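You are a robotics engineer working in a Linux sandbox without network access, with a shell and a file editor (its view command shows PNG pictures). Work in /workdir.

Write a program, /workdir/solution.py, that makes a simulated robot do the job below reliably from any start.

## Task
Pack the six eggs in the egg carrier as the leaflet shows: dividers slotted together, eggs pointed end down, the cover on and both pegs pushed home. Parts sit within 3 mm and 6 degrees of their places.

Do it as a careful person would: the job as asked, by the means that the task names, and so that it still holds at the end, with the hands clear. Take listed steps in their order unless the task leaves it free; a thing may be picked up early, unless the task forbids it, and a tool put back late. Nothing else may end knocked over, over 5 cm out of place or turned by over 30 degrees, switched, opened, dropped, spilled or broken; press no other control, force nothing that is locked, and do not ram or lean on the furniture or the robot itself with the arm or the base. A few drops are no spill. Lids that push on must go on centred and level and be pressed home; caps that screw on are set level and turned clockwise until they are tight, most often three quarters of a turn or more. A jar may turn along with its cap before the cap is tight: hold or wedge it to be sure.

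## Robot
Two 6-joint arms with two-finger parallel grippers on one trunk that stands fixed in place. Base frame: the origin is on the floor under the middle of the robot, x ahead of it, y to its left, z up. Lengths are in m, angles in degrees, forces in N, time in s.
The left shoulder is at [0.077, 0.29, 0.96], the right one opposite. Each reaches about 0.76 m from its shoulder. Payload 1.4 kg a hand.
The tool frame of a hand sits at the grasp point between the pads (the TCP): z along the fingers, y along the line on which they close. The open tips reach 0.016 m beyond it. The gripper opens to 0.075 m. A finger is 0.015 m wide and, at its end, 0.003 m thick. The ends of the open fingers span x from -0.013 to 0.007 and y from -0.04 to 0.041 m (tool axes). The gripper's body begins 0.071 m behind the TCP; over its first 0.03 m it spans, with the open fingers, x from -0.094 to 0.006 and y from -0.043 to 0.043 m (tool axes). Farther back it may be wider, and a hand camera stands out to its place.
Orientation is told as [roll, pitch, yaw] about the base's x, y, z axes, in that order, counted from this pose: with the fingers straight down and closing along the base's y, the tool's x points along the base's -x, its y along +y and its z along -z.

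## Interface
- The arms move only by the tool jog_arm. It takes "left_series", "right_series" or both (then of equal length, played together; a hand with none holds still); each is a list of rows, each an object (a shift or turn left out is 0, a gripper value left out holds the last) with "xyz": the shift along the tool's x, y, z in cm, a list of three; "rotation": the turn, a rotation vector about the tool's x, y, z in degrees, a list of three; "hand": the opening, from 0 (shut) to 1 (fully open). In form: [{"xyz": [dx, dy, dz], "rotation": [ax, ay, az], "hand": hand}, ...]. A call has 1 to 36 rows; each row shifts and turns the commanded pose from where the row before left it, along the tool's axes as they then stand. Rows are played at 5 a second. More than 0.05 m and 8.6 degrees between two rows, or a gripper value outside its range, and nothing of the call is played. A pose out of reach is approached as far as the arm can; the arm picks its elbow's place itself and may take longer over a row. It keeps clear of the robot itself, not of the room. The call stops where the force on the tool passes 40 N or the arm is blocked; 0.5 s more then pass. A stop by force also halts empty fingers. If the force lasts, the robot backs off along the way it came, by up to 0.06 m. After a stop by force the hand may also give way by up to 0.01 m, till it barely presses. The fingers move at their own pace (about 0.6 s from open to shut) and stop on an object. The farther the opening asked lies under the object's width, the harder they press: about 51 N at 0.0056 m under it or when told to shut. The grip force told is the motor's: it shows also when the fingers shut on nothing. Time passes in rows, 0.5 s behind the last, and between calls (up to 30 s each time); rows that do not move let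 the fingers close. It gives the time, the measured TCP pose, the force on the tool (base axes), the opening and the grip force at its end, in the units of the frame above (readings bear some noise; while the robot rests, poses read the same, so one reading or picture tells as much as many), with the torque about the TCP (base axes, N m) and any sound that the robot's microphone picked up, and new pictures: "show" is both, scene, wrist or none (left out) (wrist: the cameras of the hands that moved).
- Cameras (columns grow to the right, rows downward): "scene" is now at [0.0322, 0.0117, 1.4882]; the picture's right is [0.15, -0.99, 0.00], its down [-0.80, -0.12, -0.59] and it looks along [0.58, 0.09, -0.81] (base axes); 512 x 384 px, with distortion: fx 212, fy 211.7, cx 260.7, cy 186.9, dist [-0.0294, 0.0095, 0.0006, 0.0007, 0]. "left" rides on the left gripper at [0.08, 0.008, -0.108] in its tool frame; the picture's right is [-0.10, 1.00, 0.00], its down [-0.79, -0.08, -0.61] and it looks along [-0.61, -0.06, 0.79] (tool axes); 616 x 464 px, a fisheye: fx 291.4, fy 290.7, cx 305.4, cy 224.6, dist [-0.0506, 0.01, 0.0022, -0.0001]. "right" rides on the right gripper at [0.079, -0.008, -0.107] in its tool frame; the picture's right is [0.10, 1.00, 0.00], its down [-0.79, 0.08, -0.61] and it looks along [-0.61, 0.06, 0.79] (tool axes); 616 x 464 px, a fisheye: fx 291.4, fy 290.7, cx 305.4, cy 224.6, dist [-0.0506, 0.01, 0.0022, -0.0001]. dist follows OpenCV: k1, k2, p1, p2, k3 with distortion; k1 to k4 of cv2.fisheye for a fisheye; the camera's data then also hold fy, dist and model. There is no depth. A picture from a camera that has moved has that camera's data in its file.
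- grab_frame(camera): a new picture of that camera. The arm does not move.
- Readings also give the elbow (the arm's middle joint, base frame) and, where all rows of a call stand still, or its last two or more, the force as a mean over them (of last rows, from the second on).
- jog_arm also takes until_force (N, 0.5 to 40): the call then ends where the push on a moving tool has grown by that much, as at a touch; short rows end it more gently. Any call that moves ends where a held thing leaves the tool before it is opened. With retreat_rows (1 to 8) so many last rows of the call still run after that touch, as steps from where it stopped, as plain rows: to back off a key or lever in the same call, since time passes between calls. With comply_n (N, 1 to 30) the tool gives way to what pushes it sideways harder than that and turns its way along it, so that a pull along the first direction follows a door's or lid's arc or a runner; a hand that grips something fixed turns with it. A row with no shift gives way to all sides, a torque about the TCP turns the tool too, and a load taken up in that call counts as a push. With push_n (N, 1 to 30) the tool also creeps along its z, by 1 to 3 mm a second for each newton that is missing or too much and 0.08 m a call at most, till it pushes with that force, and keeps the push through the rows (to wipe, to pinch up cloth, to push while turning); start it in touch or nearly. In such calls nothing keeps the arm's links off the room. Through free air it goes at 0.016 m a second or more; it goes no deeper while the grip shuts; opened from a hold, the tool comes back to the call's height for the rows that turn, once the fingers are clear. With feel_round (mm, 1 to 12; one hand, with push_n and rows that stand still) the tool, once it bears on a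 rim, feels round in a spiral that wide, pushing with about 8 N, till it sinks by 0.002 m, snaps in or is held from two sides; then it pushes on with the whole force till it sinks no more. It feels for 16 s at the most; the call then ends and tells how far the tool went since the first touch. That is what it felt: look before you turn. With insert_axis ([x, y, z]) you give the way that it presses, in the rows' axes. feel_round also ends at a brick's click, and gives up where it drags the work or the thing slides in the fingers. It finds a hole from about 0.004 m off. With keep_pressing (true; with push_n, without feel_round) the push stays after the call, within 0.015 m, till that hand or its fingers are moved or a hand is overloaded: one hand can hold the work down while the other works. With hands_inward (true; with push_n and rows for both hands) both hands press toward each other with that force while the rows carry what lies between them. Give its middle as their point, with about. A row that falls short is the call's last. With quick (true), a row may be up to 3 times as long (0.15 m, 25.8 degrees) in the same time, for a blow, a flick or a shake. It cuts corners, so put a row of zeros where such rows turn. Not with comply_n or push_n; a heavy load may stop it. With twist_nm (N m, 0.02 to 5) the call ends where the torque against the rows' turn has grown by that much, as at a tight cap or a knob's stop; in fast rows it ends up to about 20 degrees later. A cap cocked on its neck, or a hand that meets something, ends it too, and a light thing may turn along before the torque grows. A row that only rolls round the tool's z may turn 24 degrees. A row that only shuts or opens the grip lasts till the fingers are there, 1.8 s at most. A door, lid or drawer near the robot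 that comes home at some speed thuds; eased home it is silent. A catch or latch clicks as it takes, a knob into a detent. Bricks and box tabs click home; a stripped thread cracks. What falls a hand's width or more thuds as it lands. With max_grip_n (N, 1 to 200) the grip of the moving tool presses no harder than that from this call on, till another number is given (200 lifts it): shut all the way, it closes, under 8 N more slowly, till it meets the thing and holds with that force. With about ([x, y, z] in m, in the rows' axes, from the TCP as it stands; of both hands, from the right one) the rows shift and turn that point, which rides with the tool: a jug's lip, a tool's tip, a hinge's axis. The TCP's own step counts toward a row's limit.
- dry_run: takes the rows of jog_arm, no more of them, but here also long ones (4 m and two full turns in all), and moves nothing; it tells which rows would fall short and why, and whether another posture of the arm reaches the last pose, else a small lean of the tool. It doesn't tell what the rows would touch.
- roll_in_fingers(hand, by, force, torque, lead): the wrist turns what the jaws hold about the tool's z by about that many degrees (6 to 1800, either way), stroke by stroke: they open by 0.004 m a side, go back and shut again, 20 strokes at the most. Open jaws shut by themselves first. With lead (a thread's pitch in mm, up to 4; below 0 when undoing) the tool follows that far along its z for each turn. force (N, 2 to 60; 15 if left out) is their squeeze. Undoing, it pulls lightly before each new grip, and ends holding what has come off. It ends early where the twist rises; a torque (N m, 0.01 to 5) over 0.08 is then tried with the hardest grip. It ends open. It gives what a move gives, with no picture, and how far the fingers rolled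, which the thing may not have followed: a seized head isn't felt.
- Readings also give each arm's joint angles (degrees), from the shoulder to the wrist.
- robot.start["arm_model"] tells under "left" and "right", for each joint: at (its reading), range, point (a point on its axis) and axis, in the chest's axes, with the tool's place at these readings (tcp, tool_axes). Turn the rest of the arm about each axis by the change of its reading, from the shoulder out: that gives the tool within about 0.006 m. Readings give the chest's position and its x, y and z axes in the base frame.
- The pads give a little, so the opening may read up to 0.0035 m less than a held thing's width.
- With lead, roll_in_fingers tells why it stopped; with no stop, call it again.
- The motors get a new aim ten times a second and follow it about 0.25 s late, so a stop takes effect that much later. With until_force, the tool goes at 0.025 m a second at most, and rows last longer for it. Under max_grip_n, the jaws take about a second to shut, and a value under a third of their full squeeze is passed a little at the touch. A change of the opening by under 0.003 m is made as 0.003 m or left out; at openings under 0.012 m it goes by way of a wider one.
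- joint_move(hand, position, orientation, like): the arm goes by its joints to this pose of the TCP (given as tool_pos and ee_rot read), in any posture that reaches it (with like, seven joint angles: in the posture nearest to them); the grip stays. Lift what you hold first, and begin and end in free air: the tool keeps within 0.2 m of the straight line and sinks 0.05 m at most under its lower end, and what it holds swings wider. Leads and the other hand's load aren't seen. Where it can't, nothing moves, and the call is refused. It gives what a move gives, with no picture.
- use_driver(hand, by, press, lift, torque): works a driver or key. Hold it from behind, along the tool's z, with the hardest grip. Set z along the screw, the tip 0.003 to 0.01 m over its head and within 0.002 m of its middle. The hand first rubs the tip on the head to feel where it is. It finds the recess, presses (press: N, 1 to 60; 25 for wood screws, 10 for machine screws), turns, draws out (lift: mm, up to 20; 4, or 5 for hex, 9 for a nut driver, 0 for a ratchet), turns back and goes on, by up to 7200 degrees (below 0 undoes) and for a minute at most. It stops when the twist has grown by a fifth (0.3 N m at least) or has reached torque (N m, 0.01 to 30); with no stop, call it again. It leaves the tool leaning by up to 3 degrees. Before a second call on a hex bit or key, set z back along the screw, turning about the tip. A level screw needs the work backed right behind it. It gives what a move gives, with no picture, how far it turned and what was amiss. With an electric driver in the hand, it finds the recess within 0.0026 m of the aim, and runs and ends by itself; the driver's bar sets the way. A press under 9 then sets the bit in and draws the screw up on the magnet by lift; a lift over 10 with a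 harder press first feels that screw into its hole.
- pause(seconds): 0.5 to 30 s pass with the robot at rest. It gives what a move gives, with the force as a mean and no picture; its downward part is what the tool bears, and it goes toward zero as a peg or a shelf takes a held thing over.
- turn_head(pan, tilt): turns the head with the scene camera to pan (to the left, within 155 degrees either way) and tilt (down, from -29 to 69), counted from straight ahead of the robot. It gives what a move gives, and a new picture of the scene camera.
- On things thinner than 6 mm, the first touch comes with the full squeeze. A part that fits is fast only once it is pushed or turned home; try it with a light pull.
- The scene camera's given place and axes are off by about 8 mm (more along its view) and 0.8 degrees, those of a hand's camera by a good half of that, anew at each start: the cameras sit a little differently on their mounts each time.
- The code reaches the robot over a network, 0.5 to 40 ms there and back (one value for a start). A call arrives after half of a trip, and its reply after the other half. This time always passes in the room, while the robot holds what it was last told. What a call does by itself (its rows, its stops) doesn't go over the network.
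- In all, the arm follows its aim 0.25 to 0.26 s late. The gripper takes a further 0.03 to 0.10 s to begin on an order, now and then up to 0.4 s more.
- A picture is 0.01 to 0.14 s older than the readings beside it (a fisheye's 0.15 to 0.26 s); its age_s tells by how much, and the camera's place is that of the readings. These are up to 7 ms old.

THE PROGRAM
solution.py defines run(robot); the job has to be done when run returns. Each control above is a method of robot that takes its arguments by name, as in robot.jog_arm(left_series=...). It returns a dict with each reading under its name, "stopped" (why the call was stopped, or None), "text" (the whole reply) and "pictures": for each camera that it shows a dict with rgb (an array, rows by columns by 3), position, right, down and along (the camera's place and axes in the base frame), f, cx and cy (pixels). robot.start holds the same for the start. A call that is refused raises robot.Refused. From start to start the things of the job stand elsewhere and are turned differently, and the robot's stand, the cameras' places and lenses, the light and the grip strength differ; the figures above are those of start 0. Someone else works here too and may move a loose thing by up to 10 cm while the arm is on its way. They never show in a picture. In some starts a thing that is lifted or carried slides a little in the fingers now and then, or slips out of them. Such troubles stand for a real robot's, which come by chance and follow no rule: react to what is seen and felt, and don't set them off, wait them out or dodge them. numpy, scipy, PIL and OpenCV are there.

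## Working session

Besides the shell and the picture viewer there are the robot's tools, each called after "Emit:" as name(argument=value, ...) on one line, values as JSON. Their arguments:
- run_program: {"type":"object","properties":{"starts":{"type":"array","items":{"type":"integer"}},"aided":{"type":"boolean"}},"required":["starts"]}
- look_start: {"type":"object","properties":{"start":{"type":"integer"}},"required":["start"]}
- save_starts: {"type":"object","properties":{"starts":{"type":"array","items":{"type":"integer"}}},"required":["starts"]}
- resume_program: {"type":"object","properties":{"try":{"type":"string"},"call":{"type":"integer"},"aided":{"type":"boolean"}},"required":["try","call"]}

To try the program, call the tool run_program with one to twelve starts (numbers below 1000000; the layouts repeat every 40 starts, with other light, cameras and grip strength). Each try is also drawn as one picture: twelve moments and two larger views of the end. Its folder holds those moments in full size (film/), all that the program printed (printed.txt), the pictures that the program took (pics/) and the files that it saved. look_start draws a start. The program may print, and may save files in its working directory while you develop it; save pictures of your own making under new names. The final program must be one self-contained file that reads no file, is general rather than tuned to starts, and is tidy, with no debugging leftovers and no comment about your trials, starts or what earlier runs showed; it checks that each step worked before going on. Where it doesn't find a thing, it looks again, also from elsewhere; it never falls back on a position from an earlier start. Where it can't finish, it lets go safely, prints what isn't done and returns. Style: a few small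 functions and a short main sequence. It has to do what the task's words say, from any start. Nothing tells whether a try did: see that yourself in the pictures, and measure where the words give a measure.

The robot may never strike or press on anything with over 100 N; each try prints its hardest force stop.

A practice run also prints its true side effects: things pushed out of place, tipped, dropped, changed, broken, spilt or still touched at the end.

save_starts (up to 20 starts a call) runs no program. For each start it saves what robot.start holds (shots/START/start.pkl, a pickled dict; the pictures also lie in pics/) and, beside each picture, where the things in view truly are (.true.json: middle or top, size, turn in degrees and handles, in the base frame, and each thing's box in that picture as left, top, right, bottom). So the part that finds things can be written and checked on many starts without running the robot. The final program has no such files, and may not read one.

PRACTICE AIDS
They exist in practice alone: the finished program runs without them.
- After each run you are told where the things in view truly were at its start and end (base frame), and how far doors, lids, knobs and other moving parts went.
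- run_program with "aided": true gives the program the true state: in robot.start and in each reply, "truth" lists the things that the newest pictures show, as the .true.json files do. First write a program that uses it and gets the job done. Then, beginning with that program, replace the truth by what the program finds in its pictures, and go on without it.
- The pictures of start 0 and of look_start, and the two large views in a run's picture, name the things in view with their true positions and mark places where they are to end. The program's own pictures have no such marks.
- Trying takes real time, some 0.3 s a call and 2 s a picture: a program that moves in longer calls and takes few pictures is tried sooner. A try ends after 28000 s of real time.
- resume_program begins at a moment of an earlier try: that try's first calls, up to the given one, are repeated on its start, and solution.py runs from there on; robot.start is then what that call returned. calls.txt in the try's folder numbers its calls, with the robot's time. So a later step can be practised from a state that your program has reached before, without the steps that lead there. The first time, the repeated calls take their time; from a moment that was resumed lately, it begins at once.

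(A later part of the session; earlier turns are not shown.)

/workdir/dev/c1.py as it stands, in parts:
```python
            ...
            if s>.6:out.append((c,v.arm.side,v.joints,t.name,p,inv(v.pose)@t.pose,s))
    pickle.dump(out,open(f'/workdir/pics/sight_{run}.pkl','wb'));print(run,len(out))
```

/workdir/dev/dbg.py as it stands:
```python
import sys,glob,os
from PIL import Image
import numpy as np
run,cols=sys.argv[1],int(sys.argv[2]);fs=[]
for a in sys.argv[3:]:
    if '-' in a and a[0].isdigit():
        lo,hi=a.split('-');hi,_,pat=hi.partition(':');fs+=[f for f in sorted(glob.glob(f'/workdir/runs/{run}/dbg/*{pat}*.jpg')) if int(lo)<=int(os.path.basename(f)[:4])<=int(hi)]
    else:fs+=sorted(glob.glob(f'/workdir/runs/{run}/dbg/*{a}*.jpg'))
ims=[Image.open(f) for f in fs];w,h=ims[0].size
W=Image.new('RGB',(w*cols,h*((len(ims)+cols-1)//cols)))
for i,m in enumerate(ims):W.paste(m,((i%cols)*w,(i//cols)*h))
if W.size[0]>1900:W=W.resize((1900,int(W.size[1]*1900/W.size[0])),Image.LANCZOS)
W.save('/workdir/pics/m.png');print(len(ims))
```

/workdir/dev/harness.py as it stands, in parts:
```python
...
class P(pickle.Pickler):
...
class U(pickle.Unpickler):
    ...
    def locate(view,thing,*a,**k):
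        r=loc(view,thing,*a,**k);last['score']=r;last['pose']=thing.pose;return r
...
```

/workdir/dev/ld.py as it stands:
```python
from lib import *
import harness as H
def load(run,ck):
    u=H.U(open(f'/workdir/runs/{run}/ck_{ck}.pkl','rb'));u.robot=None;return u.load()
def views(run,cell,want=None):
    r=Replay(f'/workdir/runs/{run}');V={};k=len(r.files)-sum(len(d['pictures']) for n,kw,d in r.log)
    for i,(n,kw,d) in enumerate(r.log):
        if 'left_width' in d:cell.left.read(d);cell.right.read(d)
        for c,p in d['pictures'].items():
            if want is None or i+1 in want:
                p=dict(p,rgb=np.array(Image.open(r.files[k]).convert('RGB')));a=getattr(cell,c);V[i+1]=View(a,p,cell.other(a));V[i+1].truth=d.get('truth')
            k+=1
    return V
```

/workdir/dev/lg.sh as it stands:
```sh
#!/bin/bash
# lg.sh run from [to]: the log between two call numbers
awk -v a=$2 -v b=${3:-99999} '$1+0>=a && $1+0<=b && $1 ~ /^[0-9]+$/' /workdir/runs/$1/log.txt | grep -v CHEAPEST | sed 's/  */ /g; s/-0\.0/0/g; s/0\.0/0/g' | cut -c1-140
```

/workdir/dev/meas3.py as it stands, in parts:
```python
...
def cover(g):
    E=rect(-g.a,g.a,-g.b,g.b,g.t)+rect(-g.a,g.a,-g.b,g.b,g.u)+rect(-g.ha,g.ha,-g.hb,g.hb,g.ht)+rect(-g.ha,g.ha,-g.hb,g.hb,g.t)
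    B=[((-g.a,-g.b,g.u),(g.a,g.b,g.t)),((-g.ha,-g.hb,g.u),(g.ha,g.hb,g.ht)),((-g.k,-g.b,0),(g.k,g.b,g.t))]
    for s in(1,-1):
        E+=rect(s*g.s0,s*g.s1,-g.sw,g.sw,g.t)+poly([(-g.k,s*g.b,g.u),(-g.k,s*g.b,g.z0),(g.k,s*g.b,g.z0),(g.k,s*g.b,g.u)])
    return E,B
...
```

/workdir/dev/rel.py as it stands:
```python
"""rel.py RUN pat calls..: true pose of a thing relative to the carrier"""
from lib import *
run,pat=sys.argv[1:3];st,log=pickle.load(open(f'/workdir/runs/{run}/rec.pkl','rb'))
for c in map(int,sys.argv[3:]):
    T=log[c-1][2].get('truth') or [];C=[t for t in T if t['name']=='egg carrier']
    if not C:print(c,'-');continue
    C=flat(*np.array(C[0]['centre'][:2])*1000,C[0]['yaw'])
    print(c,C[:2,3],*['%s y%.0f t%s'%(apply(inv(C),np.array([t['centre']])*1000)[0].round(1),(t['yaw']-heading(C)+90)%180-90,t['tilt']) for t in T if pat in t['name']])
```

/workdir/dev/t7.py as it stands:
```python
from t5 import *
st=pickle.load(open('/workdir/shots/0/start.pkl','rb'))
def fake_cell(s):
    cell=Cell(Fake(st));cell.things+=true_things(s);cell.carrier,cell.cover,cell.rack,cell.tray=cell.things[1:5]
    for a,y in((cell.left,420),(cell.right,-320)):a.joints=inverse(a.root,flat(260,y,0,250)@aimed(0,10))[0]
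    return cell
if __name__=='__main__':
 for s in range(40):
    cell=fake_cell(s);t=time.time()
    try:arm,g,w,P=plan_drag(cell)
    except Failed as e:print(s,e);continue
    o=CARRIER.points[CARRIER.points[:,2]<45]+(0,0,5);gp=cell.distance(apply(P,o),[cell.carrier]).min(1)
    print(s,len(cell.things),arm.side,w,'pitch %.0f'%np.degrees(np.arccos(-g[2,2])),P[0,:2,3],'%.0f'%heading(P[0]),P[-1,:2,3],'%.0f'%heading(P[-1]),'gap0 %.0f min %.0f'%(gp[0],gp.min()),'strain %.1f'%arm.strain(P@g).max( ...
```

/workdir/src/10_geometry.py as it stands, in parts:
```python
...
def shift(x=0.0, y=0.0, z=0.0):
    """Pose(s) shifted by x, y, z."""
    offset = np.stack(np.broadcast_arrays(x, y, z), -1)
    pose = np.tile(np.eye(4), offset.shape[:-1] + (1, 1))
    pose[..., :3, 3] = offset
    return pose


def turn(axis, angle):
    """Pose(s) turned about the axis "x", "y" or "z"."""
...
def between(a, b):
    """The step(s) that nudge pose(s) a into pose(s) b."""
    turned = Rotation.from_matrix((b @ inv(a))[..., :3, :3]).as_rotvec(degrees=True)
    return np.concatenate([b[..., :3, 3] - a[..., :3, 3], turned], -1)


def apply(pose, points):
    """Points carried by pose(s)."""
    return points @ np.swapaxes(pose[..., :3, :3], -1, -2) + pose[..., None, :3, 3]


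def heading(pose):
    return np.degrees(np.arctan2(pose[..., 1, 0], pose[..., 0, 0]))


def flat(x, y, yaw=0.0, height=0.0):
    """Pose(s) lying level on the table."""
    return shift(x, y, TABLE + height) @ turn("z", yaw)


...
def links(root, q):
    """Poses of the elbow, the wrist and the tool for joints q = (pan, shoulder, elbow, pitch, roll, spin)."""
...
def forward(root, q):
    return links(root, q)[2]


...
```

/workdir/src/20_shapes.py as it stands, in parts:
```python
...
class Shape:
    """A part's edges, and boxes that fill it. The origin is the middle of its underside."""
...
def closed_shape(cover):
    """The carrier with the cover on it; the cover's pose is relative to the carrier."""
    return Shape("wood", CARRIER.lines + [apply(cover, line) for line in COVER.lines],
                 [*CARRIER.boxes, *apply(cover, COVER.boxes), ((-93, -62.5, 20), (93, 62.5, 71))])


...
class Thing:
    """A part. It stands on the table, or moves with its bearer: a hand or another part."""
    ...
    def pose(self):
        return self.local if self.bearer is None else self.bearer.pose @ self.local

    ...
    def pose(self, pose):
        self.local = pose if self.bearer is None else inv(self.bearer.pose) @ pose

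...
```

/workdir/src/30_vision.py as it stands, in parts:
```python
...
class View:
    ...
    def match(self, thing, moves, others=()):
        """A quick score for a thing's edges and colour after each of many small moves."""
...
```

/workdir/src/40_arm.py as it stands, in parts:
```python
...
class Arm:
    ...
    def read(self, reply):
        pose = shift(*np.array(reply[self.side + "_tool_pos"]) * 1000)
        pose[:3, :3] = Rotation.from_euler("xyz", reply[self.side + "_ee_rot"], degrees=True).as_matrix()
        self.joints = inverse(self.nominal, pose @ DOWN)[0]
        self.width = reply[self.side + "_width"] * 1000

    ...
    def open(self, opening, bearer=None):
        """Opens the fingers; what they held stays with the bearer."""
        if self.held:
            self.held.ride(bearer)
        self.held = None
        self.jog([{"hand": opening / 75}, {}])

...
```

```bash
cd /workdir; cat > dev/c2.py <<'E'
from ld import *
for run in sys.argv[1:]:
    cell=load(run,1);S=pickle.load(open(f'/workdir/pics/sight_{run}.pkl','rb'))
    for arm in cell.arms:
        s=[x for x in S if x[1]==arm.side and x[6]>.7]
        q=np.array([x[2] for x in s]);P=np.array([x[4] for x in s]);seen=np.array([arm.mount@x[5] for x in s])
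        w=np.repeat([1.3,.3],3)*norm(np.array([x[5][:3,3] for x in s]),axis=1)[:,None]/300
        grp=np.array([['carrier','tray','rack'].index(x[3]) for x in s])
        def res(x,sag=0):
            D=np.array([np.eye(4),shift(*x[9:11])@np.eye(4),shift(*x[12:14])])[grp]@P@turn('z',np.array([0,x[11],x[14]])[grp])
            qq=q+x[:6]
            if sag:
                a,b,c=links(np.zeros(3),qq);r=np.hypot(b[:,0,3],b[:,1,3])/300;ra=np.hypot(a[:,0,3],a[:,1,3])/300
                qq=qq+np.c_[0*r,x[15]*(r+ra-1),x[16]*(r-ra-.8),0*r,0*r,0*r]
            return between(D,forward(arm.nominal+x[6:9],qq)@seen)
        x0=np.r_[arm.offsets,arm.root-arm.nominal,np.zeros(8)]
        print(run,arm.side,len(s));r=res(x0);print('  used ',x0[:9],'rms',np.sqrt((r**2).mean(0)),'max',np.abs(r).max(0)[:3])
        for sag in(0,1):
            x=least_squares(lambda x:np.r_[(res(x,sag)/w).ravel(),x[9:]/5],x0,loss='soft_l1',f_scale=2).x;r=res(x,sag)
            print('  refit',x[:9],x[15:],'rms',np.sqrt((r**2).mean(0)),'max',np.abs(r).max(0)[:3])
E
python3 dev/c2.py 033_start{16,14,5,13,7,11}
```

```text
033_start16 left 30
  used  [-0.06 -0.06 -0.23 -1.43 -0.44  1.52 -6.94  4.08  1.89] rms [1.56 3.17 4.02 0.55 0.77 0.53] max [ 5.49 12.45 11.65]
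  refit [ 0.67  0.36 -0.13 -1.86 -0.3   1.17 -9.34 -0.61  2.7 ] [0. 0.] rms [0.9  2.57 3.08 0.5  0.72 0.45] max [ 2.53 11.3   9.14]
  refit [ 0.75 -0.53  0.41 -1.7  -0.32  1.09 -7.39 -2.04  0.77] [ 0.28 -0.09] rms [0.92 2.17 3.1  0.48 0.74 0.45] max [ 2.96 10.28  9.13]
033_start16 right 22
  used  [ 0.12  0.91 -1.35  1.88 -0.83 -1.02  1.87 -0.34 -0.9 ] rms [1.33 5.07 2.56 0.65 0.76 0.51] max [3.29 7.29 5.38]
  refit [-0.02  0.68  0.45  0.48 -0.68 -0.78  3.58 -2.    4.07] [0. 0.] rms [1.32 1.88 2.23 0.6  0.81 0.45] max [3.02 7.29 6.91]
  refit [-0.31  1.27 -0.41  0.62 -0.52 -0.52  0.61 -2.61  4.26] [ 0.02 -3.94] rms [2.11 1.65 1.62 0.54 0.73 0.45] max [5.48 6.63 6.19]
033_start14 left 44
  used  [-0.42 -0.29  0.01  1.29  1.93 -1.39  4.74 -2.69 -0.12] rms [1.79 8.34 4.08 0.8  1.08 1.45] max [ 9.62 43.23 11.44]
  refit [-0.99  0.74 -0.24  0.44  2.16 -1.2   3.95  1.51  4.36] [0. 0.] rms [2.1  6.35 3.49 0.87 1.   1.37] max [10.28 35.04 11.37]
  refit [-0.98  0.44  0.43  0.06  2.16 -1.21  4.98  0.81  5.28] [0.11 1.72] rms [2.14 6.74 3.31 0.85 0.98 1.37] max [10.28 37.39 11.51]
033_start14 right 21
  used  [-0.2   0.83  0.12 -1.06 -0.72  0.33 -3.3   1.42  5.29] rms [2.35 5.04 3.66 0.67 0.98 0.32] max [ 7.44 18.08 11.8 ]
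  refit [-0.6   0.65  1.01 -1.83 -0.78  0.85 -6.01  2.64  6.  ] [0. 0.] rms [2.23 3.27 3.79 0.62 0.89 0.31] max [ 5.77 12.69 13.88]
  refit [-0.45 -0.63  1.27 -1.29 -0.9   0.73 -3.69  4.64  2.88] [ 0.63 -0.88] rms [2.4  2.84 3.9  0.54 0.84 0.31] max [ 6.28 11.41 16.04]
033_start5 left 11
  used  [ 0.43  0.44  0.46  2.83 -1.3   3.45 13.25  5.01  4.27] rms [4.46 0.86 2.23 0.49 1.16 0.23] max [12.5   1.56  3.55]
  refit [-0.03  0.88 -1.79  4.52 -1.41  3.73 13.71 10.67 -4.36] [0. 0.] rms [4.29 0.93 1.07 0.53 1.1  0.15] max [12.39  1.94  1.62]
  refit [-0.14  0.39 -0.71  3.69 -1.39  3.85 15.34 10.51 -2.18] [0.06 5.51] rms [2.86 1.16 2.03 0.52 0.95 0.15] max [6.03 3.16 5.91]
033_start5 right 18
  used  [-0.75  0.54  0.26  0.57  2.97 -0.93  3.64 -6.29  3.98] rms [1.6  1.96 2.37 0.48 0.9  0.35] max [2.53 5.29 3.9 ]
  refit [-1.08  0.39  0.92  0.17  3.   -0.84  3.32 -3.01  4.76] [0. 0.] rms [1.55 1.55 2.25 0.46 0.96 0.2 ] max [3.72 3.62 5.87]
  refit [-1.06 -0.47  0.94  0.71  2.95 -0.85  5.01 -1.4   2.14] [ 0.51 -0.74] rms [1.91 1.07 1.79 0.44 0.84 0.2 ] max [4.87 2.29 5.12]
033_start13 left 15
  used  [-0.01  0.14  0.3   1.87 -0.23 -2.21  8.49  1.05  2.38] rms [3.53 6.25 7.12 0.87 1.71 0.4 ] max [ 9.22 16.78 19.02]
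  refit [ 0.89  0.35  0.32  1.6  -0.72 -3.16  5.97 -3.71  2.33] [0. 0.] rms [2.81 2.03 6.74 0.79 1.63 0.27] max [10.23  4.38 18.29]
  refit [ 0.9   0.13  0.44  1.63 -0.72 -3.17  6.34 -3.93  1.72] [ 0.06 -0.12] rms [2.87 1.94 6.75 0.79 1.63 0.27] max [10.44  4.07 18.33]
033_start13 right 14
  used  [-0.51  1.13 -1.02  0.23  1.14  0.94 -3.04 -2.06  1.89] rms [1.15 3.02 2.97 0.37 0.6  0.41] max [2.25 4.45 5.64]
  refit [-0.14  0.68  0.08 -0.25  0.84  0.72  0.16 -3.7   3.22] [0. 0.] rms [0.8  1.26 2.96 0.28 0.64 0.41] max [1.98 3.79 8.79]
  refit [-0.24  0.58 -0.34  0.14  0.9   0.8  -0.24 -3.13  1.54] [ 0.16 -2.91] rms [1.28 0.92 2.91 0.24 0.6  0.4 ] max [ 3.12  2.91 10.14]
033_start7 left 43
  used  [ 0.21  0.4  -0.18 -1.65 -0.99 -1.74 -6.75  3.72  5.56] rms [3.54 7.43 5.71 0.72 0.94 1.1 ] max [13.49 22.74 18.47]
  refit [ 0.19 -0.22  0.01 -1.35 -0.55 -1.17 -5.34  0.65 -0.3 ] [0. 0.] rms [3.33 6.78 4.87 0.78 0.88 1.03] max [14.06 21.51 17.43]
  refit [ 0.18  0.3  -0.25 -1.42 -0.55 -1.17 -6.03  1.2   1.16] [-0.15 -0.28] rms [3.34 6.61 4.87 0.78 0.88 1.03] max [13.9  21.13 17.44]
033_start7 right 29
  used  [ 0.73  0.03  0.2   2.93 -2.66 -0.26 11.98  0.85 -0.11] rms [5.9  6.85 4.7  0.46 0.8  0.55] max [29.23 35.56 22.68]
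  refit [ 1.44 -0.49  0.07  3.42 -3.12 -0.4  15.07 -1.68 -5.24] [0. 0.] rms [5.1  6.52 4.62 0.36 0.65 0.47] max [26.71 33.5  21.89]
  refit [ 1.36 -1.46  0.18  3.9  -3.1  -0.33 15.6  -0.24 -8.66] [ 0.38 -1.09] rms [5.   6.42 4.59 0.34 0.64 0.47] max [26.22 32.92 22.03]
033_start11 left 28
  used  [-0.51  0.49 -0.28 -0.92  2.04 -1.09 -5.68 -1.57  5.02] rms [2.47 5.4  3.24 0.73 0.79 0.82] max [ 4.28 14.41  9.36]
  refit [-0.8   0.87 -1.   -0.56  2.01 -1.04 -4.07  0.01  3.5 ] [0. 0.] rms [2.72 4.13 3.68 0.72 0.8  0.71] max [ 7.67 11.81 10.9 ]
  refit [-0.86  0.85 -0.33 -1.27  2.04 -0.98 -3.75  0.3   6.33] [-0.02  4.83] rms [2.79 4.29 3.39 0.71 0.77 0.71] max [ 8.68 12.33 10.74]
033_start11 right 37
  used  [ 0.11  0.65 -0.67 -1.04 -0.31 -2.05 -6.95 -3.84  2.55] rms [1.5  1.89 1.67 0.29 0.45 0.32] max [5.99 3.2  4.03]
  refit [-0.2   0.35 -0.17 -1.27 -0.44 -1.95 -8.1  -1.88  1.42] [0. 0.] rms [1.35 1.58 1.52 0.25 0.41 0.22] max [4.72 5.4  5.22]
  refit [-0.2   0.29  0.11 -1.47 -0.45 -1.94 -7.83 -1.48  2.07] [-0.01  0.91] rms [1.34 1.6  1.52 0.24 0.4  0.22] max [4.73 5.54 4.89]
```

```bash
cd /workdir; grep -n "#####\|CHECKPOINT" runs/033_start6/log.txt | tail -6; dev/lg.sh 033_start6 1400 1660 | grep -v " see " | cut -c1-130 | head -70
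```

```text
361: 976  ##### the cover
434:1195  CHECKPOINT 12
435:1195  ##### peg 1 of 2
486:1338  CHECKPOINT 13
487:1338  ##### peg 2 of 2
736:    name,step=STEPS[cell.at];H.log('#####',name);H.STEP[0]=name;lib.complete(cell,step);cell.at+=1
1402 slide r 7 calls way [0 0 45.0] err [0.7 -0.3 -0.1 0.2 -0.1 0] lead [-0.1 0.9 4.2]
1404 => peg [-48.5 41.3 78.2] ypr [29.9 -0.1 -0.1] F [0 -0.2 -1.8]
1404 APPROACH peg
1405 travel r [260 -320 990] q [ -6. -13. 114. 70. 3. 6.]
1406 travel l [371.1 -27.6 893.0] q [ -51. 44. 63. 75. 1. -101.]
1415 slide l 7 calls way [-7.1 -3.1 -29.8] err [0.6 -0.8 1.3 -0.2 0 -0.2] lead [-2.1 0.4 -2.7]
1428 slide l 11 calls way [-1.0 0.6 -23.2] err [0.9 0.5 1.6 -0.1 -0.5 0.1] lead [-3.1 2.3 -11.4]
1437 slide l 7 calls way [0.8 0.3 -1.6] err [-0.3 0 1.2 -0.2 0.2 -0.2] lead [-2.3 2.9 -12.0]
1441 shut l 17.3
1445 slide l 4 calls way [0.2 -0.1 25.0] err [0 0.4 -0.7 0.2 0.1 0] lead [-0.8 0.7 5.4]
1445 PUT
1446 travel l [403.9 184.4 873.7] q [-18. 36. 82. 65. 1. 14.]
1448 => peg [132.8 -4.7 109.5] ypr [179.5 0.3 0.2] grip [-3.2 -16.2 27.1] F [0.5 -0.5 0.5]
1460 slide l 12 calls way [-4.8 2.3 -19.5] err [0.4 -0.3 1.1 0 0.1 0.2] lead [-1.6 1.2 0.9]
1462 => peg [136.5 -0.9 92.7] ypr [-179.8 0 -1.5] grip [-3.2 -16.3 27.1] F [-0.9 -0.9 0]
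1468 slide l 6 calls way [-1.3 -3.5 -14.3] err [0.4 0.4 0.2 0 0.1 -0.1] lead [-3.0 -0.2 -1.3]
1470 => peg [136.1 0.1 82.8] ypr [-179.7 -0.1 -2.6] grip [-3.2 -16.3 27.1] F [0.2 0.6 0.6]
1473 slide l 2 calls way [-3.4 -1.9 6.2] err [2.5 1.4 0.9 -0.1 0 0.2] lead [-2.6 -1.0 1.6]
1475 => peg [135.8 -1.4 92.4] ypr [-179.9 -0.1 -1.9] grip [-3.3 -16.6 27.1] F [1.4 -0.3 0]
1480 slide l 5 calls way [-1.3 -0.8 -2.3] err [-0.1 0 -0.5 0 -0.1 0] lead [-0.9 0.9 2.8]
1482 => peg [132.1 -7.1 82.5] ypr [179.7 -0.3 0.7] grip [-3.2 -16.6 27.2] F [0.2 0.1 -1.0]
1486 slide l 3 calls way [-7.6 3.0 7.3] err [1.2 -0.7 0.3 -0.1 -0.3 -0.1] lead [-2.5 1.6 2.3]
1488 => peg [134.5 -4.1 90.4] ypr [179.9 0 -1.0] grip [-3.4 -16.6 27.3] F [1.8 -1.2 0.1]
1496 slide l 8 calls way [-5.2 0.6 -1.3] err [0 0.1 0.7 0 0 0.1] lead [-1.5 0.2 1.2]
1498 => peg [136.0 -2.2 90.6] ypr [-179.9 -0.1 -1.9] grip [-3.4 -16.6 27.3] F [-1.2 0.5 -0.3]
1508 slide l 10 calls way [-2.0 -3.0 -12.9] err [0.9 0 1.9 0 -0.3 0.1] lead [-6.7 -1.1 -8.0]
1510 => peg [134.3 -2.9 81.5] ypr [-179.8 0.3 -1.4] grip [-3.4 -16.7 27.3] F [0.6 0.9 5.0]
1513 slide l 2 calls way [-6.3 0.7 6.7] err [1.1 -0.9 -0.9 -0.1 0.3 0] lead [-2.0 0.4 2.0]
1515 => peg [134.6 -1.9 88.8] ypr [-180 -0.2 -2.1] grip [-3.6 -16.8 27.6] F [1.7 0.1 -0.5]
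1523 slide l 8 calls way [-1.9 0.3 1.4] err [0.5 0 0.8 -0.1 -0.2 -0.1] lead [-2.2 0 -0.4]
1525 => peg [134.3 -3.7 92.3] ypr [179.9 0 -1.1] grip [-3.6 -16.7 27.6] F [-0.6 1.0 0.5]
1535 slide l 10 calls way [0.1 -1.4 -13.6] err [0.2 -0.2 4.6 0 -0.3 -0.1] lead [-2.2 -1.4 -8.0]
1537 => peg [132.8 -4.0 84.5] ypr [-180 -0.2 -0.9] grip [-3.6 -16.8 27.6] F [-1.3 1.6 7.5]
1540 slide l 2 calls way [-5.7 1.9 3.8] err [0.4 0.4 -0.1 0 -0.1 0.1] lead [-1.7 0.7 1.5]
1542 => peg [134.6 -3.3 90.2] ypr [-180 -0.2 -1.5] grip [-3.7 -16.9 27.7] F [1.2 -0.5 -0.5]
1550 slide l 8 calls way [-5.0 0.5 -2.3] err [-0.5 0.6 -0.6 0.2 0 0.2] lead [-1.1 1.0 1.7]
1552 => peg [138.3 -0.5 91.8] ypr [-179.8 0.4 -2.9] grip [-3.6 -16.9 27.7] F [-1.1 0.4 -0.4]
1555 slide l 2 calls way [-3.2 -2.5 -2.9] err [3.7 0.8 2.4 0.3 -0.2 0.3] lead [-4.3 -0.6 -2.1]
1555 FAILED in put : the peg does not go into its place
1555 RECOVER
1562 slide l 6 calls way [-6.5 -0.2 38.9] err [-0.6 -0.5 0.5 0.1 -0.2 -0.1] lead [-0.9 0.4 3.6]
1562 PUT
1563 travel l [371.2 178.8 858.9] q [-23. 15. 116. 33. 9. 18.]
1565 => peg [131.7 -8.5 103.1] ypr [180 0 0.3] grip [-4.0 -17.0 28.2] F [0.5 0 1.1]
1569 slide l 4 calls way [-3.7 3.4 -15.0] err [-0.1 0 0.5 -0.1 -0.2 0] lead [-2.7 1.5 -0.3]
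1571 => peg [134.2 -2.6 92.3] ypr [180 -0.3 -1.6] grip [-4.0 -17.1 28.2] F [-0.4 0.1 1.5]
1573 slide l 1 calls way [-3.4 1.2 -2.6] err [3.8 -2.2 2.1 -0.6 -0.1 0] lead [-2.4 1.4 -1.4]
1575 => peg [131.1 -5.3 93.6] ypr [-179.4 -0.3 -1.2] grip [-3.9 -17.2 28.1] F [1.6 -0.4 2.7]
1583 slide l 8 calls way [-3.4 3.8 -4.9] err [3.7 -2.1 4.3 -0.8 -1.1 0] lead [-8.0 8.0 -8.0]
1585 => peg [133.2 -7.3 94.2] ypr [-179.9 -0.9 0.1] grip [-3.9 -17.2 28.1] F [-0.3 -1.1 7.4]
1588 slide l 2 calls way [-5.0 2.1 -6.6] err [4.5 -2.9 6.0 -1.0 -1.1 -0.3] lead [-4.4 3.1 -5.7]
1590 => peg [132.3 -8.3 95.5] ypr [-179.7 -0.6 0.2] grip [-4.1 -17.3 28.3] F [-1.0 1.4 5.0]
1599 slide l 9 calls way [-5.9 2.5 -8.6] err [6.7 -1.3 8.2 -0.6 -1.8 0] lead [-8.0 8.0 -8.0]
1601 => peg [132.4 -10 94.1] ypr [-179.8 -2.1 1.0] grip [-4.1 -17.3 28.3] F [-1.1 0 8.5]
1605 slide l 3 calls way [-8.3 3.1 -8.0] err [8.1 -4.6 7.9 -1.2 -1.7 0] lead [-10.9 6.5 -10.4]
1607 => peg [134.5 -11.3 93.7] ypr [-179.4 -1.4 1.4] grip [-4.1 -17.4 28.2] F [0 0.7 6.6]
1616 slide l 9 calls way [-7.2 0.2 -6.0] err [7.9 0.6 6.8 -0.7 -2.0 0.6] lead [-8.0 7.6 -8.0]
1618 => peg [131.4 -12.0 93.7] ypr [-179.3 -0.4 1.8] grip [-4.1 -17.4 28.2] F [-1.4 0.3 8.1]
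1622 slide l 3 calls way [-9.5 5.4 -7.6] err [9.6 -4.8 6.5 -0.7 -2.0 0.3] lead [-12.0 5.4 -8.0]
1624 => peg [143.5 -13.9 92.8] ypr [-179.4 -0.4 2.4] grip [-4.1 -17.5 28.2] F [1.5 -0.4 4.0]
1635 slide l 11 calls way [-11.6 -8.2 -8.7] err [10.7 3.7 9.3 1.2 -3.1 0.6] lead [-8.0 -8.0 -8.0]
1637 => peg [143.8 -14.9 93.0] ypr [-179.9 1.7 2.9] grip [-4.1 -17.5 28.2] F [-0.7 4.7 9.5]
1643 slide l 5 calls way [-13.9 -10.6 -10.8] err [12.1 7.1 9.7 1.2 -3.4 1.2] lead [-12.0 -12.0 -12.0]
1643 FAILED in put : the peg does not go into its place
1643 RECOVER
1650 slide l 6 calls way [-9.6 -1.3 37.5] err [-0.8 -0.9 -0.5 -0.1 0.1 -0.2] lead [-1.6 0.5 3.6]
1650 PUT
1651 travel l [364.4 165.2 851.7] q [-27. 12. 123. 25. 14. 22.]
1653 => peg [133.6 -8.8 104.0] ypr [179.9 1.3 -0.3] grip [-4.4 -17.5 28.6] F [0 0.2 0.2]
```

```bash
cd /workdir; dev/lg.sh 033_start6 1404 1490 | grep " see "; python3 dev/rel.py 033_start6 peg 1448 1462 1470 1482 1510; python3 dev/dbg.py 033_start6 3 1408-1439 1448-1448 1470-1470
```

```text
1404 see r carrier 0.73 moved [0 0.3 0.5 0 -0.1 0.1]
1404 see r peg 0.92 moved [0.4 0.4 -0.6 0 0 0]
1408 see l peg 0.92 moved [-4.2 -3.0 0.2 0 0.1 0.5]
1417 see l peg 0.85 moved [-0.4 -0.3 0.1 0 0.1 0.1]
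1430 see l peg 0.75 moved [1.3 0.6 0.1 0 0.2 -0.1]
1439 see l peg 0.76 moved [0.4 0.3 -0.2 0 0.2 0.3]
1448 see l carrier 0.87 moved [-1.6 -0.2 0 -0.5 -0.2 0.1]
1448 see l peg 0.86 moved [0.2 -0.2 0 -0.1 0 0]
1462 see l carrier 0.74 moved [1.3 -1.6 -1.0 0 -0.9 0.1]
1470 see l carrier 0.74 moved [2.7 -2.4 -3.3 0.1 -2.0 -0.3]
1475 see l carrier 0.75 moved [2.7 -1.1 -1.6 -0.1 -1.5 0]
1475 see l peg 0.84 moved [0 -0.2 0 -0.1 0 0]
1482 see l carrier 0.70 moved [-7.0 2.6 5.5 0.1 0.2 0.3]
1488 see l carrier 0.69 moved [0.3 1.4 0.1 -0.2 -1.1 0.1]
1488 see l peg 0.81 moved [0.2 -0.1 -0.1 0 0 0]
1448 [403.  32.] [-133.     1.7  120. ] y0 t1 [96.   0.7 88. ] y0 t0
1462 [403.  32.] [-135.    -2.4  102. ] y0 t1 [96.   0.7 88. ] y0 t0
1470 [403.  32.] [-133.    -2.3   88. ] y0 t1 [96.   0.7 88. ] y0 t0
1482 [403.  32.] [-130.    -3.3   93. ] y0 t6 [96.   0.7 88. ] y0 t0
1510 [403.  32.] [-130.8  -14.3   89. ] y1 t9 [96.   0.7 88. ] y0 t0
7
```

View /workdir/pics/m.png

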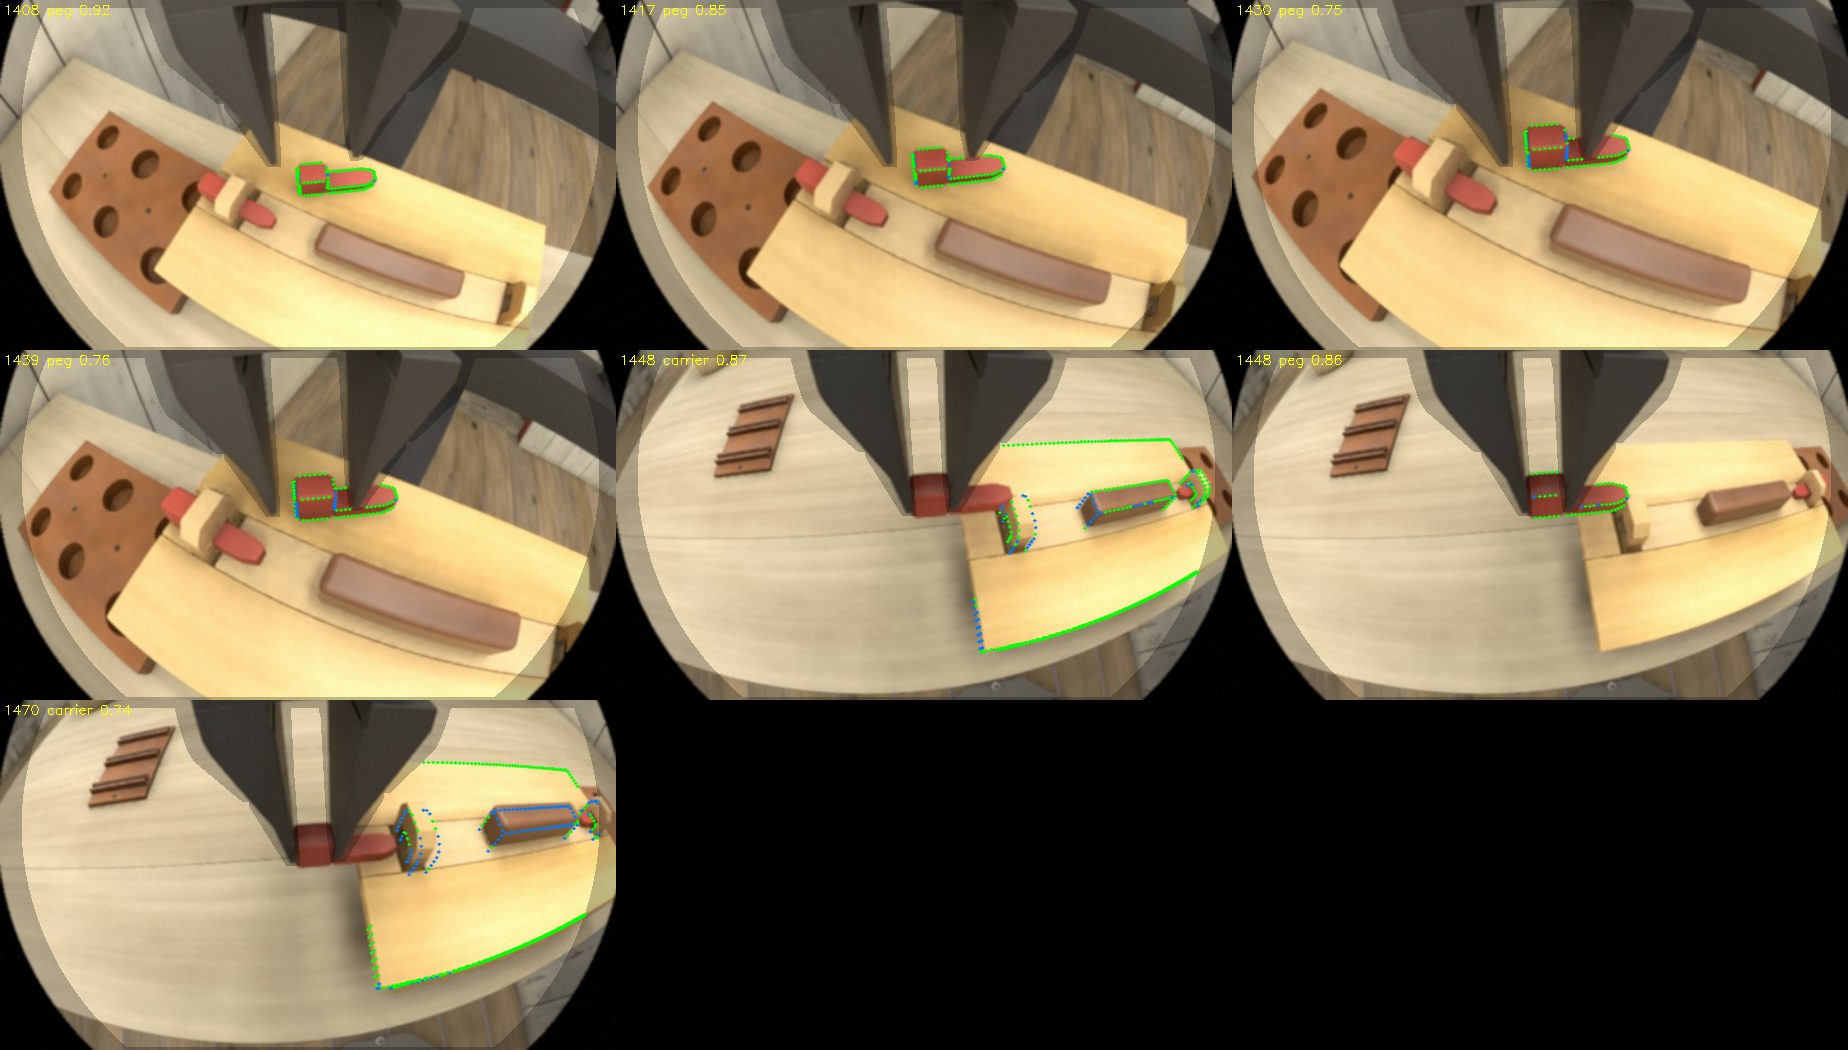

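```bash
cd /workdir; cat > dev/k1.py <<'E'
from ld import *
for run in sys.argv[1:]:
    if not os.path.exists(f'/workdir/runs/{run}/ck_12.pkl'):continue
    cell=load(run,12);L=cell.cover.local
    st,log=pickle.load(open(f'/workdir/runs/{run}/rec.pkl','rb'))
    n=int([l for l in open(f'/workdir/runs/{run}/log.txt') if l.rstrip().endswith('CHECKPOINT 12')][0].split()[0]);out=[]
    for i,(nm,k,d) in enumerate(log):
        T={t['name']:t for t in d.get('truth') or []}
        if i>=n-1 and 'egg carrier' in T and 'carrier cover' in T:
            C=flat(*np.array(T['egg carrier']['centre'][:2])*1000,T['egg carrier']['yaw'])
            if C[:3,0]@cell.carrier.pose[:3,0]<0:C=C@turn('z',180.)
            out.append(np.r_[apply(inv(C),np.array([T['carrier cover']['centre']])*1000)[0],(T['carrier cover']['yaw']-heading(C)+90)%180-90])
    print(run,L[:3,3],Rotation.from_matrix(L[:3,:3]).as_euler('ZYX',degrees=True),'true',out[0],out[-1])
E
python3 dev/k1.py 033_start{6,7,8,9,10,11,12} $(cd runs; ls -d 019* 02*)
```

```text
033_start6 [ 1.97 -0.57 43.4 ] [179.64  -0.09   0.46] true [ 1.    0.02 72.    0.  ] [-1.   -0.07 73.   -1.  ]
033_start7 [ 0.24  0.14 43.44] [179.69  -0.03  -0.13] true [-0.98  1.02 72.    0.  ] [ 0.02  1.   72.    0.  ]
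033_start8 [-1.36 -0.53 43.77] [-0.1  -0.12  0.09] true [ 0. -1. 72.  0.] [-2. -1. 72.  0.]
033_start9 [-0.57  0.66 43.32] [-179.82    0.02    0.59] true [-1.02  0.98 72.    0.  ] [-1.02  0.98 72.    0.  ]
033_start10 [ 1.42 -0.88 43.67] [ 0.04 -0.03  0.48] true [ 1.98 -1.03 72.    0.  ] [ 1. -1. 72.  0.]
033_start11 [-0.64  0.61 43.81] [ 0.12  0.03 -0.6 ] true [-1.  1. 72.  0.] [-1.  1. 72.  0.]
033_start12 [-0.35  0.84 43.92] [179.91   0.14   0.24] true [ 0.02  1.   72.    0.  ] [-0.98  1.02 72.    0.  ]
019_start1 [-1.36  0.96 43.83] [-179.81    0.07    0.77] true [-1.  1. 72.  0.] [-1.  2. 72.  0.]
019_start2 [ 1.03 -0.71 43.72] [0.15 0.05 0.31] true [ 1. -1. 72.  0.] [ 1. -1. 72.  0.]
```

```bash
cd /workdir; cat > dev/k2.py <<'E'
from ld import *
import re
def lidonly(c):
    return Shape("wood",[apply(c,l) for l in COVER.lines],[*CARRIER.boxes,*apply(c,COVER.boxes),((-93,-62.5,20),(93,62.5,71))])
for run in sys.argv[1:]:
    cell=load(run,12);L=open(f'/workdir/runs/{run}/log.txt').read().split('CHECKPOINT 12')[1].split('\n')
    seqs=[]
    for l in L:
        if l.rstrip().endswith('PUT'):seqs.append([])
        m=re.match(r'\s*(\d+)\s+=> peg \[(\S+) .*grip',l)
        if m and abs(float(m[2]))>100:seqs[-1].append((int(m[1]),np.sign(float(m[2]))))
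    seqs=[s[:5] for s in seqs if s][:2]
    V=views(run,cell,{c for s in seqs for c,_ in s});P0=cell.carrier.pose
    for s in seqs:
        print(run,s[0]);ref=None
        for name,shape in(('two',lidonly(COVER_SEAT)),('now',closed_shape(cell.cover.local)),('mid',closed_shape(COVER_SEAT)),('lid',lidonly(COVER_SEAT))):
            t=Thing('carrier',shape,P0);out=[];sc=[]
            for i,(c,g) in enumerate(s):
                v=V[c];sc.append(locate(v,t,5 if i else 16,1 if i else 4));fit([v],{t:(t.pose,np.array([2,2,2,.5,.5,1]))});P=t.pose
                if name=='two':
                    b=Thing('carrier',CARRIER,P);fit([v],{b:(P,np.array([1.2,1.2,.05,.02,.02,.5]))},[Thing('cover',COVER,P@COVER_SEAT)]);P=b.pose
                out.append(P@shift(103*g,0,78))
            ref=ref or out
            d=np.array([(inv(a)@b)[:3,3] for a,b in zip(ref,out)]);p=np.array([(inv(ref[0])@b)[:3,3] for b in out])
            print('   ',name,'score %.2f'%np.mean(sc),'bias',d.mean(0),'scatter',p.std(0),'tilt',np.degrees(np.array([o[2,:2] for o in out])).mean(0))
E
python3 dev/k2.py 033_start{6,7,8,9,10,11,12}
```

```text
033_start6 (1240, np.float64(-1.0))
    two score 0.87 bias [0. 0. 0.] scatter [0.21 0.13 0.33] tilt [0.38 0.14]
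    now score 0.82 bias [-0.29  0.46  0.05] scatter [0.17 0.17 0.39] tilt [0.76 0.49]
    mid score 0.78 bias [0.69 1.04 0.22] scatter [0.26 0.15 0.31] tilt [0.07 0.05]
    lid score 0.87 bias [1.38 1.06 0.  ] scatter [0.41 0.17 0.32] tilt [0.38 0.14]
033_start6 (1448, np.float64(1.0))
    two score 0.73 bias [0. 0. 0.] scatter [0.66 0.74 0.29] tilt [-0.18  0.03]
    now score 0.75 bias [0.46 1.16 1.51] scatter [0.66 0.45 1.39] tilt [ 0.08 -3.58]
    mid score 0.71 bias [0.54 2.73 0.49] scatter [0.48 2.8  0.78] tilt [ 0.33 -2.57]
    lid score 0.73 bias [ 1.17  0.31 -0.  ] scatter [0.76 0.21 0.29] tilt [-0.18  0.03]
033_start7 (1209, np.float64(-1.0))
    two score 0.76 bias [0. 0. 0.] scatter [0.46 0.21 0.25] tilt [ 0.31 -0.02]
    now score 0.78 bias [-0.05 -0.02  1.04] scatter [0.45 0.19 0.22] tilt [0.19 0.09]
    mid score 0.78 bias [0.08 0.16 0.08] scatter [0.45 0.13 0.28] tilt [ 0.3  -0.02]
    lid score 0.76 bias [ 0.29  0.12 -0.01] scatter [0.4  0.14 0.25] tilt [ 0.31 -0.02]
033_start7 (1407, np.float64(1.0))
    two score 0.60 bias [0. 0. 0.] scatter [0.74 0.82 0.1 ] tilt [-0.3   0.28]
    now score 0.62 bias [-0.33  0.73  0.31] scatter [0.57 0.72 0.37] tilt [-0.34  0.07]
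    mid score 0.64 bias [-0.24  0.3  -0.28] scatter [0.66 0.75 0.4 ] tilt [-0.32  0.14]
    lid score 0.60 bias [-0.28  0.47 -0.01] scatter [0.76 0.64 0.1 ] tilt [-0.3   0.28]
033_start8 (1117, np.float64(-1.0))
    two score 0.89 bias [0. 0. 0.] scatter [0.44 0.82 0.19] tilt [-0.69 -0.47]
    now score 0.84 bias [ 0.13 -0.04 -0.21] scatter [0.46 0.81 0.24] tilt [ 0.01 -0.98]
    mid score 0.83 bias [ 0.15 -0.4  -0.17] scatter [0.45 0.81 0.18] tilt [-0.06 -1.4 ]
    lid score 0.89 bias [ 0.48 -1.19 -0.  ] scatter [0.5  0.78 0.19] tilt [-0.69 -0.46]
033_start8 (1236, np.float64(1.0))
    two score 0.68 bias [ 0. -0.  0.] scatter [0.81 0.55 0.24] tilt [-0.35 -0.4 ]
    now score 0.69 bias [0.47 0.18 0.35] scatter [1.19 0.42 0.17] tilt [-0.34 -0.57]
    mid score 0.66 bias [-0.4  -0.26 -0.15] scatter [0.95 0.37 0.17] tilt [-0.39 -0.3 ]
    lid score 0.68 bias [-0.78 -0.41 -0.  ] scatter [1.39 0.4  0.24] tilt [-0.35 -0.4 ]
033_start9 (1083, np.float64(-1.0))
    two score 0.69 bias [0. 0. 0.] scatter [0.45 0.39 0.47] tilt [0.23 0.31]
    now score 0.80 bias [-0.26 -0.1   1.09] scatter [0.49 0.31 0.08] tilt [0.11 0.79]
    mid score 0.66 bias [-0.68  0.12 -0.18] scatter [0.73 0.38 0.38] tilt [0.28 0.25]
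    lid score 0.69 bias [-0.96  0.22 -0.01] scatter [0.67 0.42 0.47] tilt [0.23 0.3 ]
033_start9 (1290, np.float64(1.0))
    two score 0.80 bias [0. 0. 0.] scatter [1.27 0.39 0.25] tilt [-0.82  0.07]
    now score 0.78 bias [-0.26  0.49  0.19] scatter [1.12 0.51 0.79] tilt [-0.9   0.55]
    mid score 0.76 bias [-0.95  2.02 -0.45] scatter [1.15 0.45 0.78] tilt [-0.97 -0.91]
    lid score 0.80 bias [-0.95  1.98 -0.  ] scatter [1.26 0.47 0.25] tilt [-0.82  0.08]
033_start10 (1197, np.float64(1.0))
    two score 0.73 bias [-0. -0. -0.] scatter [0.41 0.28 0.16] tilt [-0.29 -0.03]
    now score 0.80 bias [-0.19  0.67  0.97] scatter [0.43 0.26 0.15] tilt [-0.18 -0.8 ]
    mid score 0.73 bias [ 0.42 -0.02 -0.  ] scatter [0.69 0.27 0.19] tilt [-0.3  -0.07]
    lid score 0.73 bias [ 0.99  0.02 -0.01] scatter [0.47 0.27 0.16] tilt [-0.29 -0.03]
033_start10 (1409, np.float64(-1.0))
    two score 0.73 bias [ 0. -0.  0.] scatter [0.82 0.61 0.17] tilt [0.63 0.07]
    now score 0.70 bias [-0.41 -0.42  0.62] scatter [0.6  0.29 0.37] tilt [0.52 0.3 ]
    mid score 0.71 bias [ 0.81 -1.86  1.19] scatter [0.65 0.38 1.61] tilt [0.3  1.71]
    lid score 0.73 bias [ 0.96 -1.68 -0.  ] scatter [0.7  0.27 0.17] tilt [0.63 0.07]
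033_start11 (1140, np.float64(-1.0))
    two score 0.83 bias [ 0.  0. -0.] scatter [0.88 0.46 0.11] tilt [0.25 0.31]
    now score 0.76 bias [-0.09  0.21  0.21] scatter [0.67 0.49 0.13] tilt [0.28 0.68]
    mid score 0.78 bias [-0.42  1.02 -0.03] scatter [0.65 0.5  0.12] tilt [0.62 0.02]
    lid score 0.83 bias [-0.59  0.85 -0.01] scatter [0.63 0.49 0.11] tilt [0.25 0.31]
033_start11 (1340, np.float64(1.0))
    two score 0.70 bias [0. 0. 0.] scatter [1.42 0.69 0.3 ] tilt [-0.52  0.04]
    now score 0.73 bias [ 0.24 -0.23  0.49] scatter [1.47 0.57 0.27] tilt [-0.18  0.33]
    mid score 0.73 bias [-0.43  0.9   0.15] scatter [1.47 0.62 0.24] tilt [-0.06 -0.22]
    lid score 0.70 bias [-0.77  0.76 -0.  ] scatter [1.56 0.6  0.3 ] tilt [-0.52  0.04]
033_start12 (1125, np.float64(-1.0))
    two score 0.69 bias [ 0. -0.  0.] scatter [0.23 0.32 0.12] tilt [-0.33  0.11]
    now score 0.72 bias [ 0.26 -0.58  0.64] scatter [0.34 0.27 0.18] tilt [-0.43  0.62]
    mid score 0.72 bias [ 0.09  0.28 -0.19] scatter [0.25 0.27 0.15] tilt [-0.29  0.02]
    lid score 0.69 bias [ 0.24  0.37 -0.  ] scatter [0.22 0.24 0.12] tilt [-0.33  0.11]
033_start12 (1335, np.float64(1.0))
    two score 0.72 bias [-0.  0.  0.] scatter [1.27 0.37 0.19] tilt [-0.95  0.43]
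    now score 0.74 bias [0.29 0.66 0.05] scatter [1.49 0.49 0.23] tilt [-0.9   0.26]
    mid score 0.72 bias [-0.31  1.45  0.04] scatter [1.46 0.47 0.22] tilt [-0.78  0.02]
    lid score 0.72 bias [-0.45  1.21 -0.  ] scatter [1.62 0.45 0.19] tilt [-0.95  0.43]
```

```bash
cd /workdir; cat dev/a3.py; grep -n "def fake_cell" -A22 dev/t7.py; cat dev/sub.py; dev/lg.sh 033_start13 195 262 | cut -c1-130 | tail -32
```

```text
from t7 import *
for s in [0,4,5,1,7,34,2,38]:
  for dx in(-14,0,12):
    cell=fake_cell(s);C=cell.carrier;C.pose=plan_drag(cell)[3][-1];r=[];cell.left.root=cell.left.root+(dx,0,3)
    D=[Thing('divider',a,b,cell.rack) for a,b in RACK_SLOTS];cell.rack.shape=RACK;cell.things+=D
    for d,seat in zip(D,DIVIDER_SEATS):
        w,ih,se=plan_divider(cell,d,seat);g=w[0];r.append('r%d p%d>%d a%d y%d sp%.0f'%(*np.degrees(np.arcsin(g[[1,0],2])).round(),np.degrees(np.arcsin(w[-1][0,2])),(g@shift(*PAD))[0,3],np.sign((d.pose@g)[1,0]),inverse(cell.left.root,d.pose@w)[1].min()))
        d.bearer=C;d.local=se
    print(s,dx,cell.rack.pose[:2,3].round(),*r,sep='  ')
3:def fake_cell(s):
4-    cell=Cell(Fake(st));cell.things+=true_things(s);cell.carrier,cell.cover,cell.rack,cell.tray=cell.things[1:5]
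5-    for a,y in((cell.left,420),(cell.right,-320)):a.joints=inverse(a.root,flat(260,y,0,250)@aimed(0,10))[0]
6-    return cell
7-if __name__=='__main__':
8- for s in range(40):
9-    cell=fake_cell(s);t=time.time()
10-    try:arm,g,w,P=plan_drag(cell)
11-    except Failed as e:print(s,e);continue
12-    o=CARRIER.points[CARRIER.points[:,2]<45]+(0,0,5);gp=cell.distance(apply(P,o),[cell.carrier]).min(1)
13-    print(s,len(cell.things),arm.side,w,'pitch %.0f'%np.degrees(np.arccos(-g[2,2])),P[0,:2,3],'%.0f'%heading(P[0]),P[-1,:2,3],'%.0f'%heading(P[-1]),'gap0 %.0f min %.0f'%(gp[0],gp.min()),'strain %.1f'%arm.strain(P@g).max(),'hand %.0f'%cell.gap(arm,P@g,w+26,[cell.carrier]).min(),'%.1fs'%(time.time()-t))
def sub(f,a,b):
    f='/workdir/'+f;s=open(f).read();assert s.count(a)==1,(f,a,s.count(a));open(f,'w').write(s.replace(a,b))
def cut(f,a,b,new):
    f='/workdir/'+f;s=open(f).read();i=s.index(a);j=s.index(b,i+1) if b else len(s);open(f,'w').write(s[:i]+new+s[j:])
 201 slide l 14 calls way [1.1 0.9 -0.1] err [1.2 -0.9 1.6 0 -0.1 -0.1] lead [-1.1 0 0.8]
 204 see l carrier 0.90 moved [-0.3 -0.2 0.2 0 0.2 0.1]
 204 => divider [-1.1 -1.3 50.4] ypr [-0.1 0.1 -0.3] grip [0.6 -0.3 27.9] F [-0.2 -0.9 0.3]
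 218 slide l 14 calls way [-1.3 0.8 -31.9] err [0.7 0.2 1.5 -0.2 -0.2 0] lead [-2.6 0.9 -8.0]
 221 see l carrier 0.91 moved [0.5 1.0 -0.7 0.1 0 0.1]
 221 => divider [-1.0 -0.3 20.8] ypr [-0.2 0.3 -0.2] grip [0.6 -0.2 27.9] F [-1.0 0.3 4.0]
 230 slide l 7 calls way [0 0 45.0] err [1.0 -0.5 0.3 -0.2 -0.2 -0.1] lead [-1.0 -0.6 3.6]
 233 see l carrier 0.93 moved [0.1 -0.1 1.1 0 0.1 0]
 233 see r divider 0.81 moved [-0.3 -2.3 -0.8 0 -0.1 -0.2]
 233 => divider [-2.8 -0.5 20.7] ypr [-0.1 0.3 -0.3] F [-0.2 -0.5 -0.9]
 233 APPROVE divider
 233 CHECKPOINT 3
 233 ##### divider 2 of 3
 233 APPROACH divider
 234 travel r [260 -320 990] q [ -5. -15. 116. 69. -0. 4.]
 235 travel l [604.9 432.0 832.0] q [ 9. 74. 24. 77. -0. -97.]
 237 see l rack 0.85 moved [7.4 1.1 2.5 0 -0.1 0]
 248 slide l 11 calls way [8.8 3.3 -22.0] err [-5.8 -0.4 -4.3 0 0.9 0] lead [12.0 4.4 10.4]
 250 see l rack 0.87 moved [3.4 -0.5 -0.2 0.3 0.1 0]
 261 slide l 11 calls way [10.1 -0.2 -17.8] err [-0.9 1.0 7.8 0.1 -1.3 0] lead [12.0 4.0 5.3]
```

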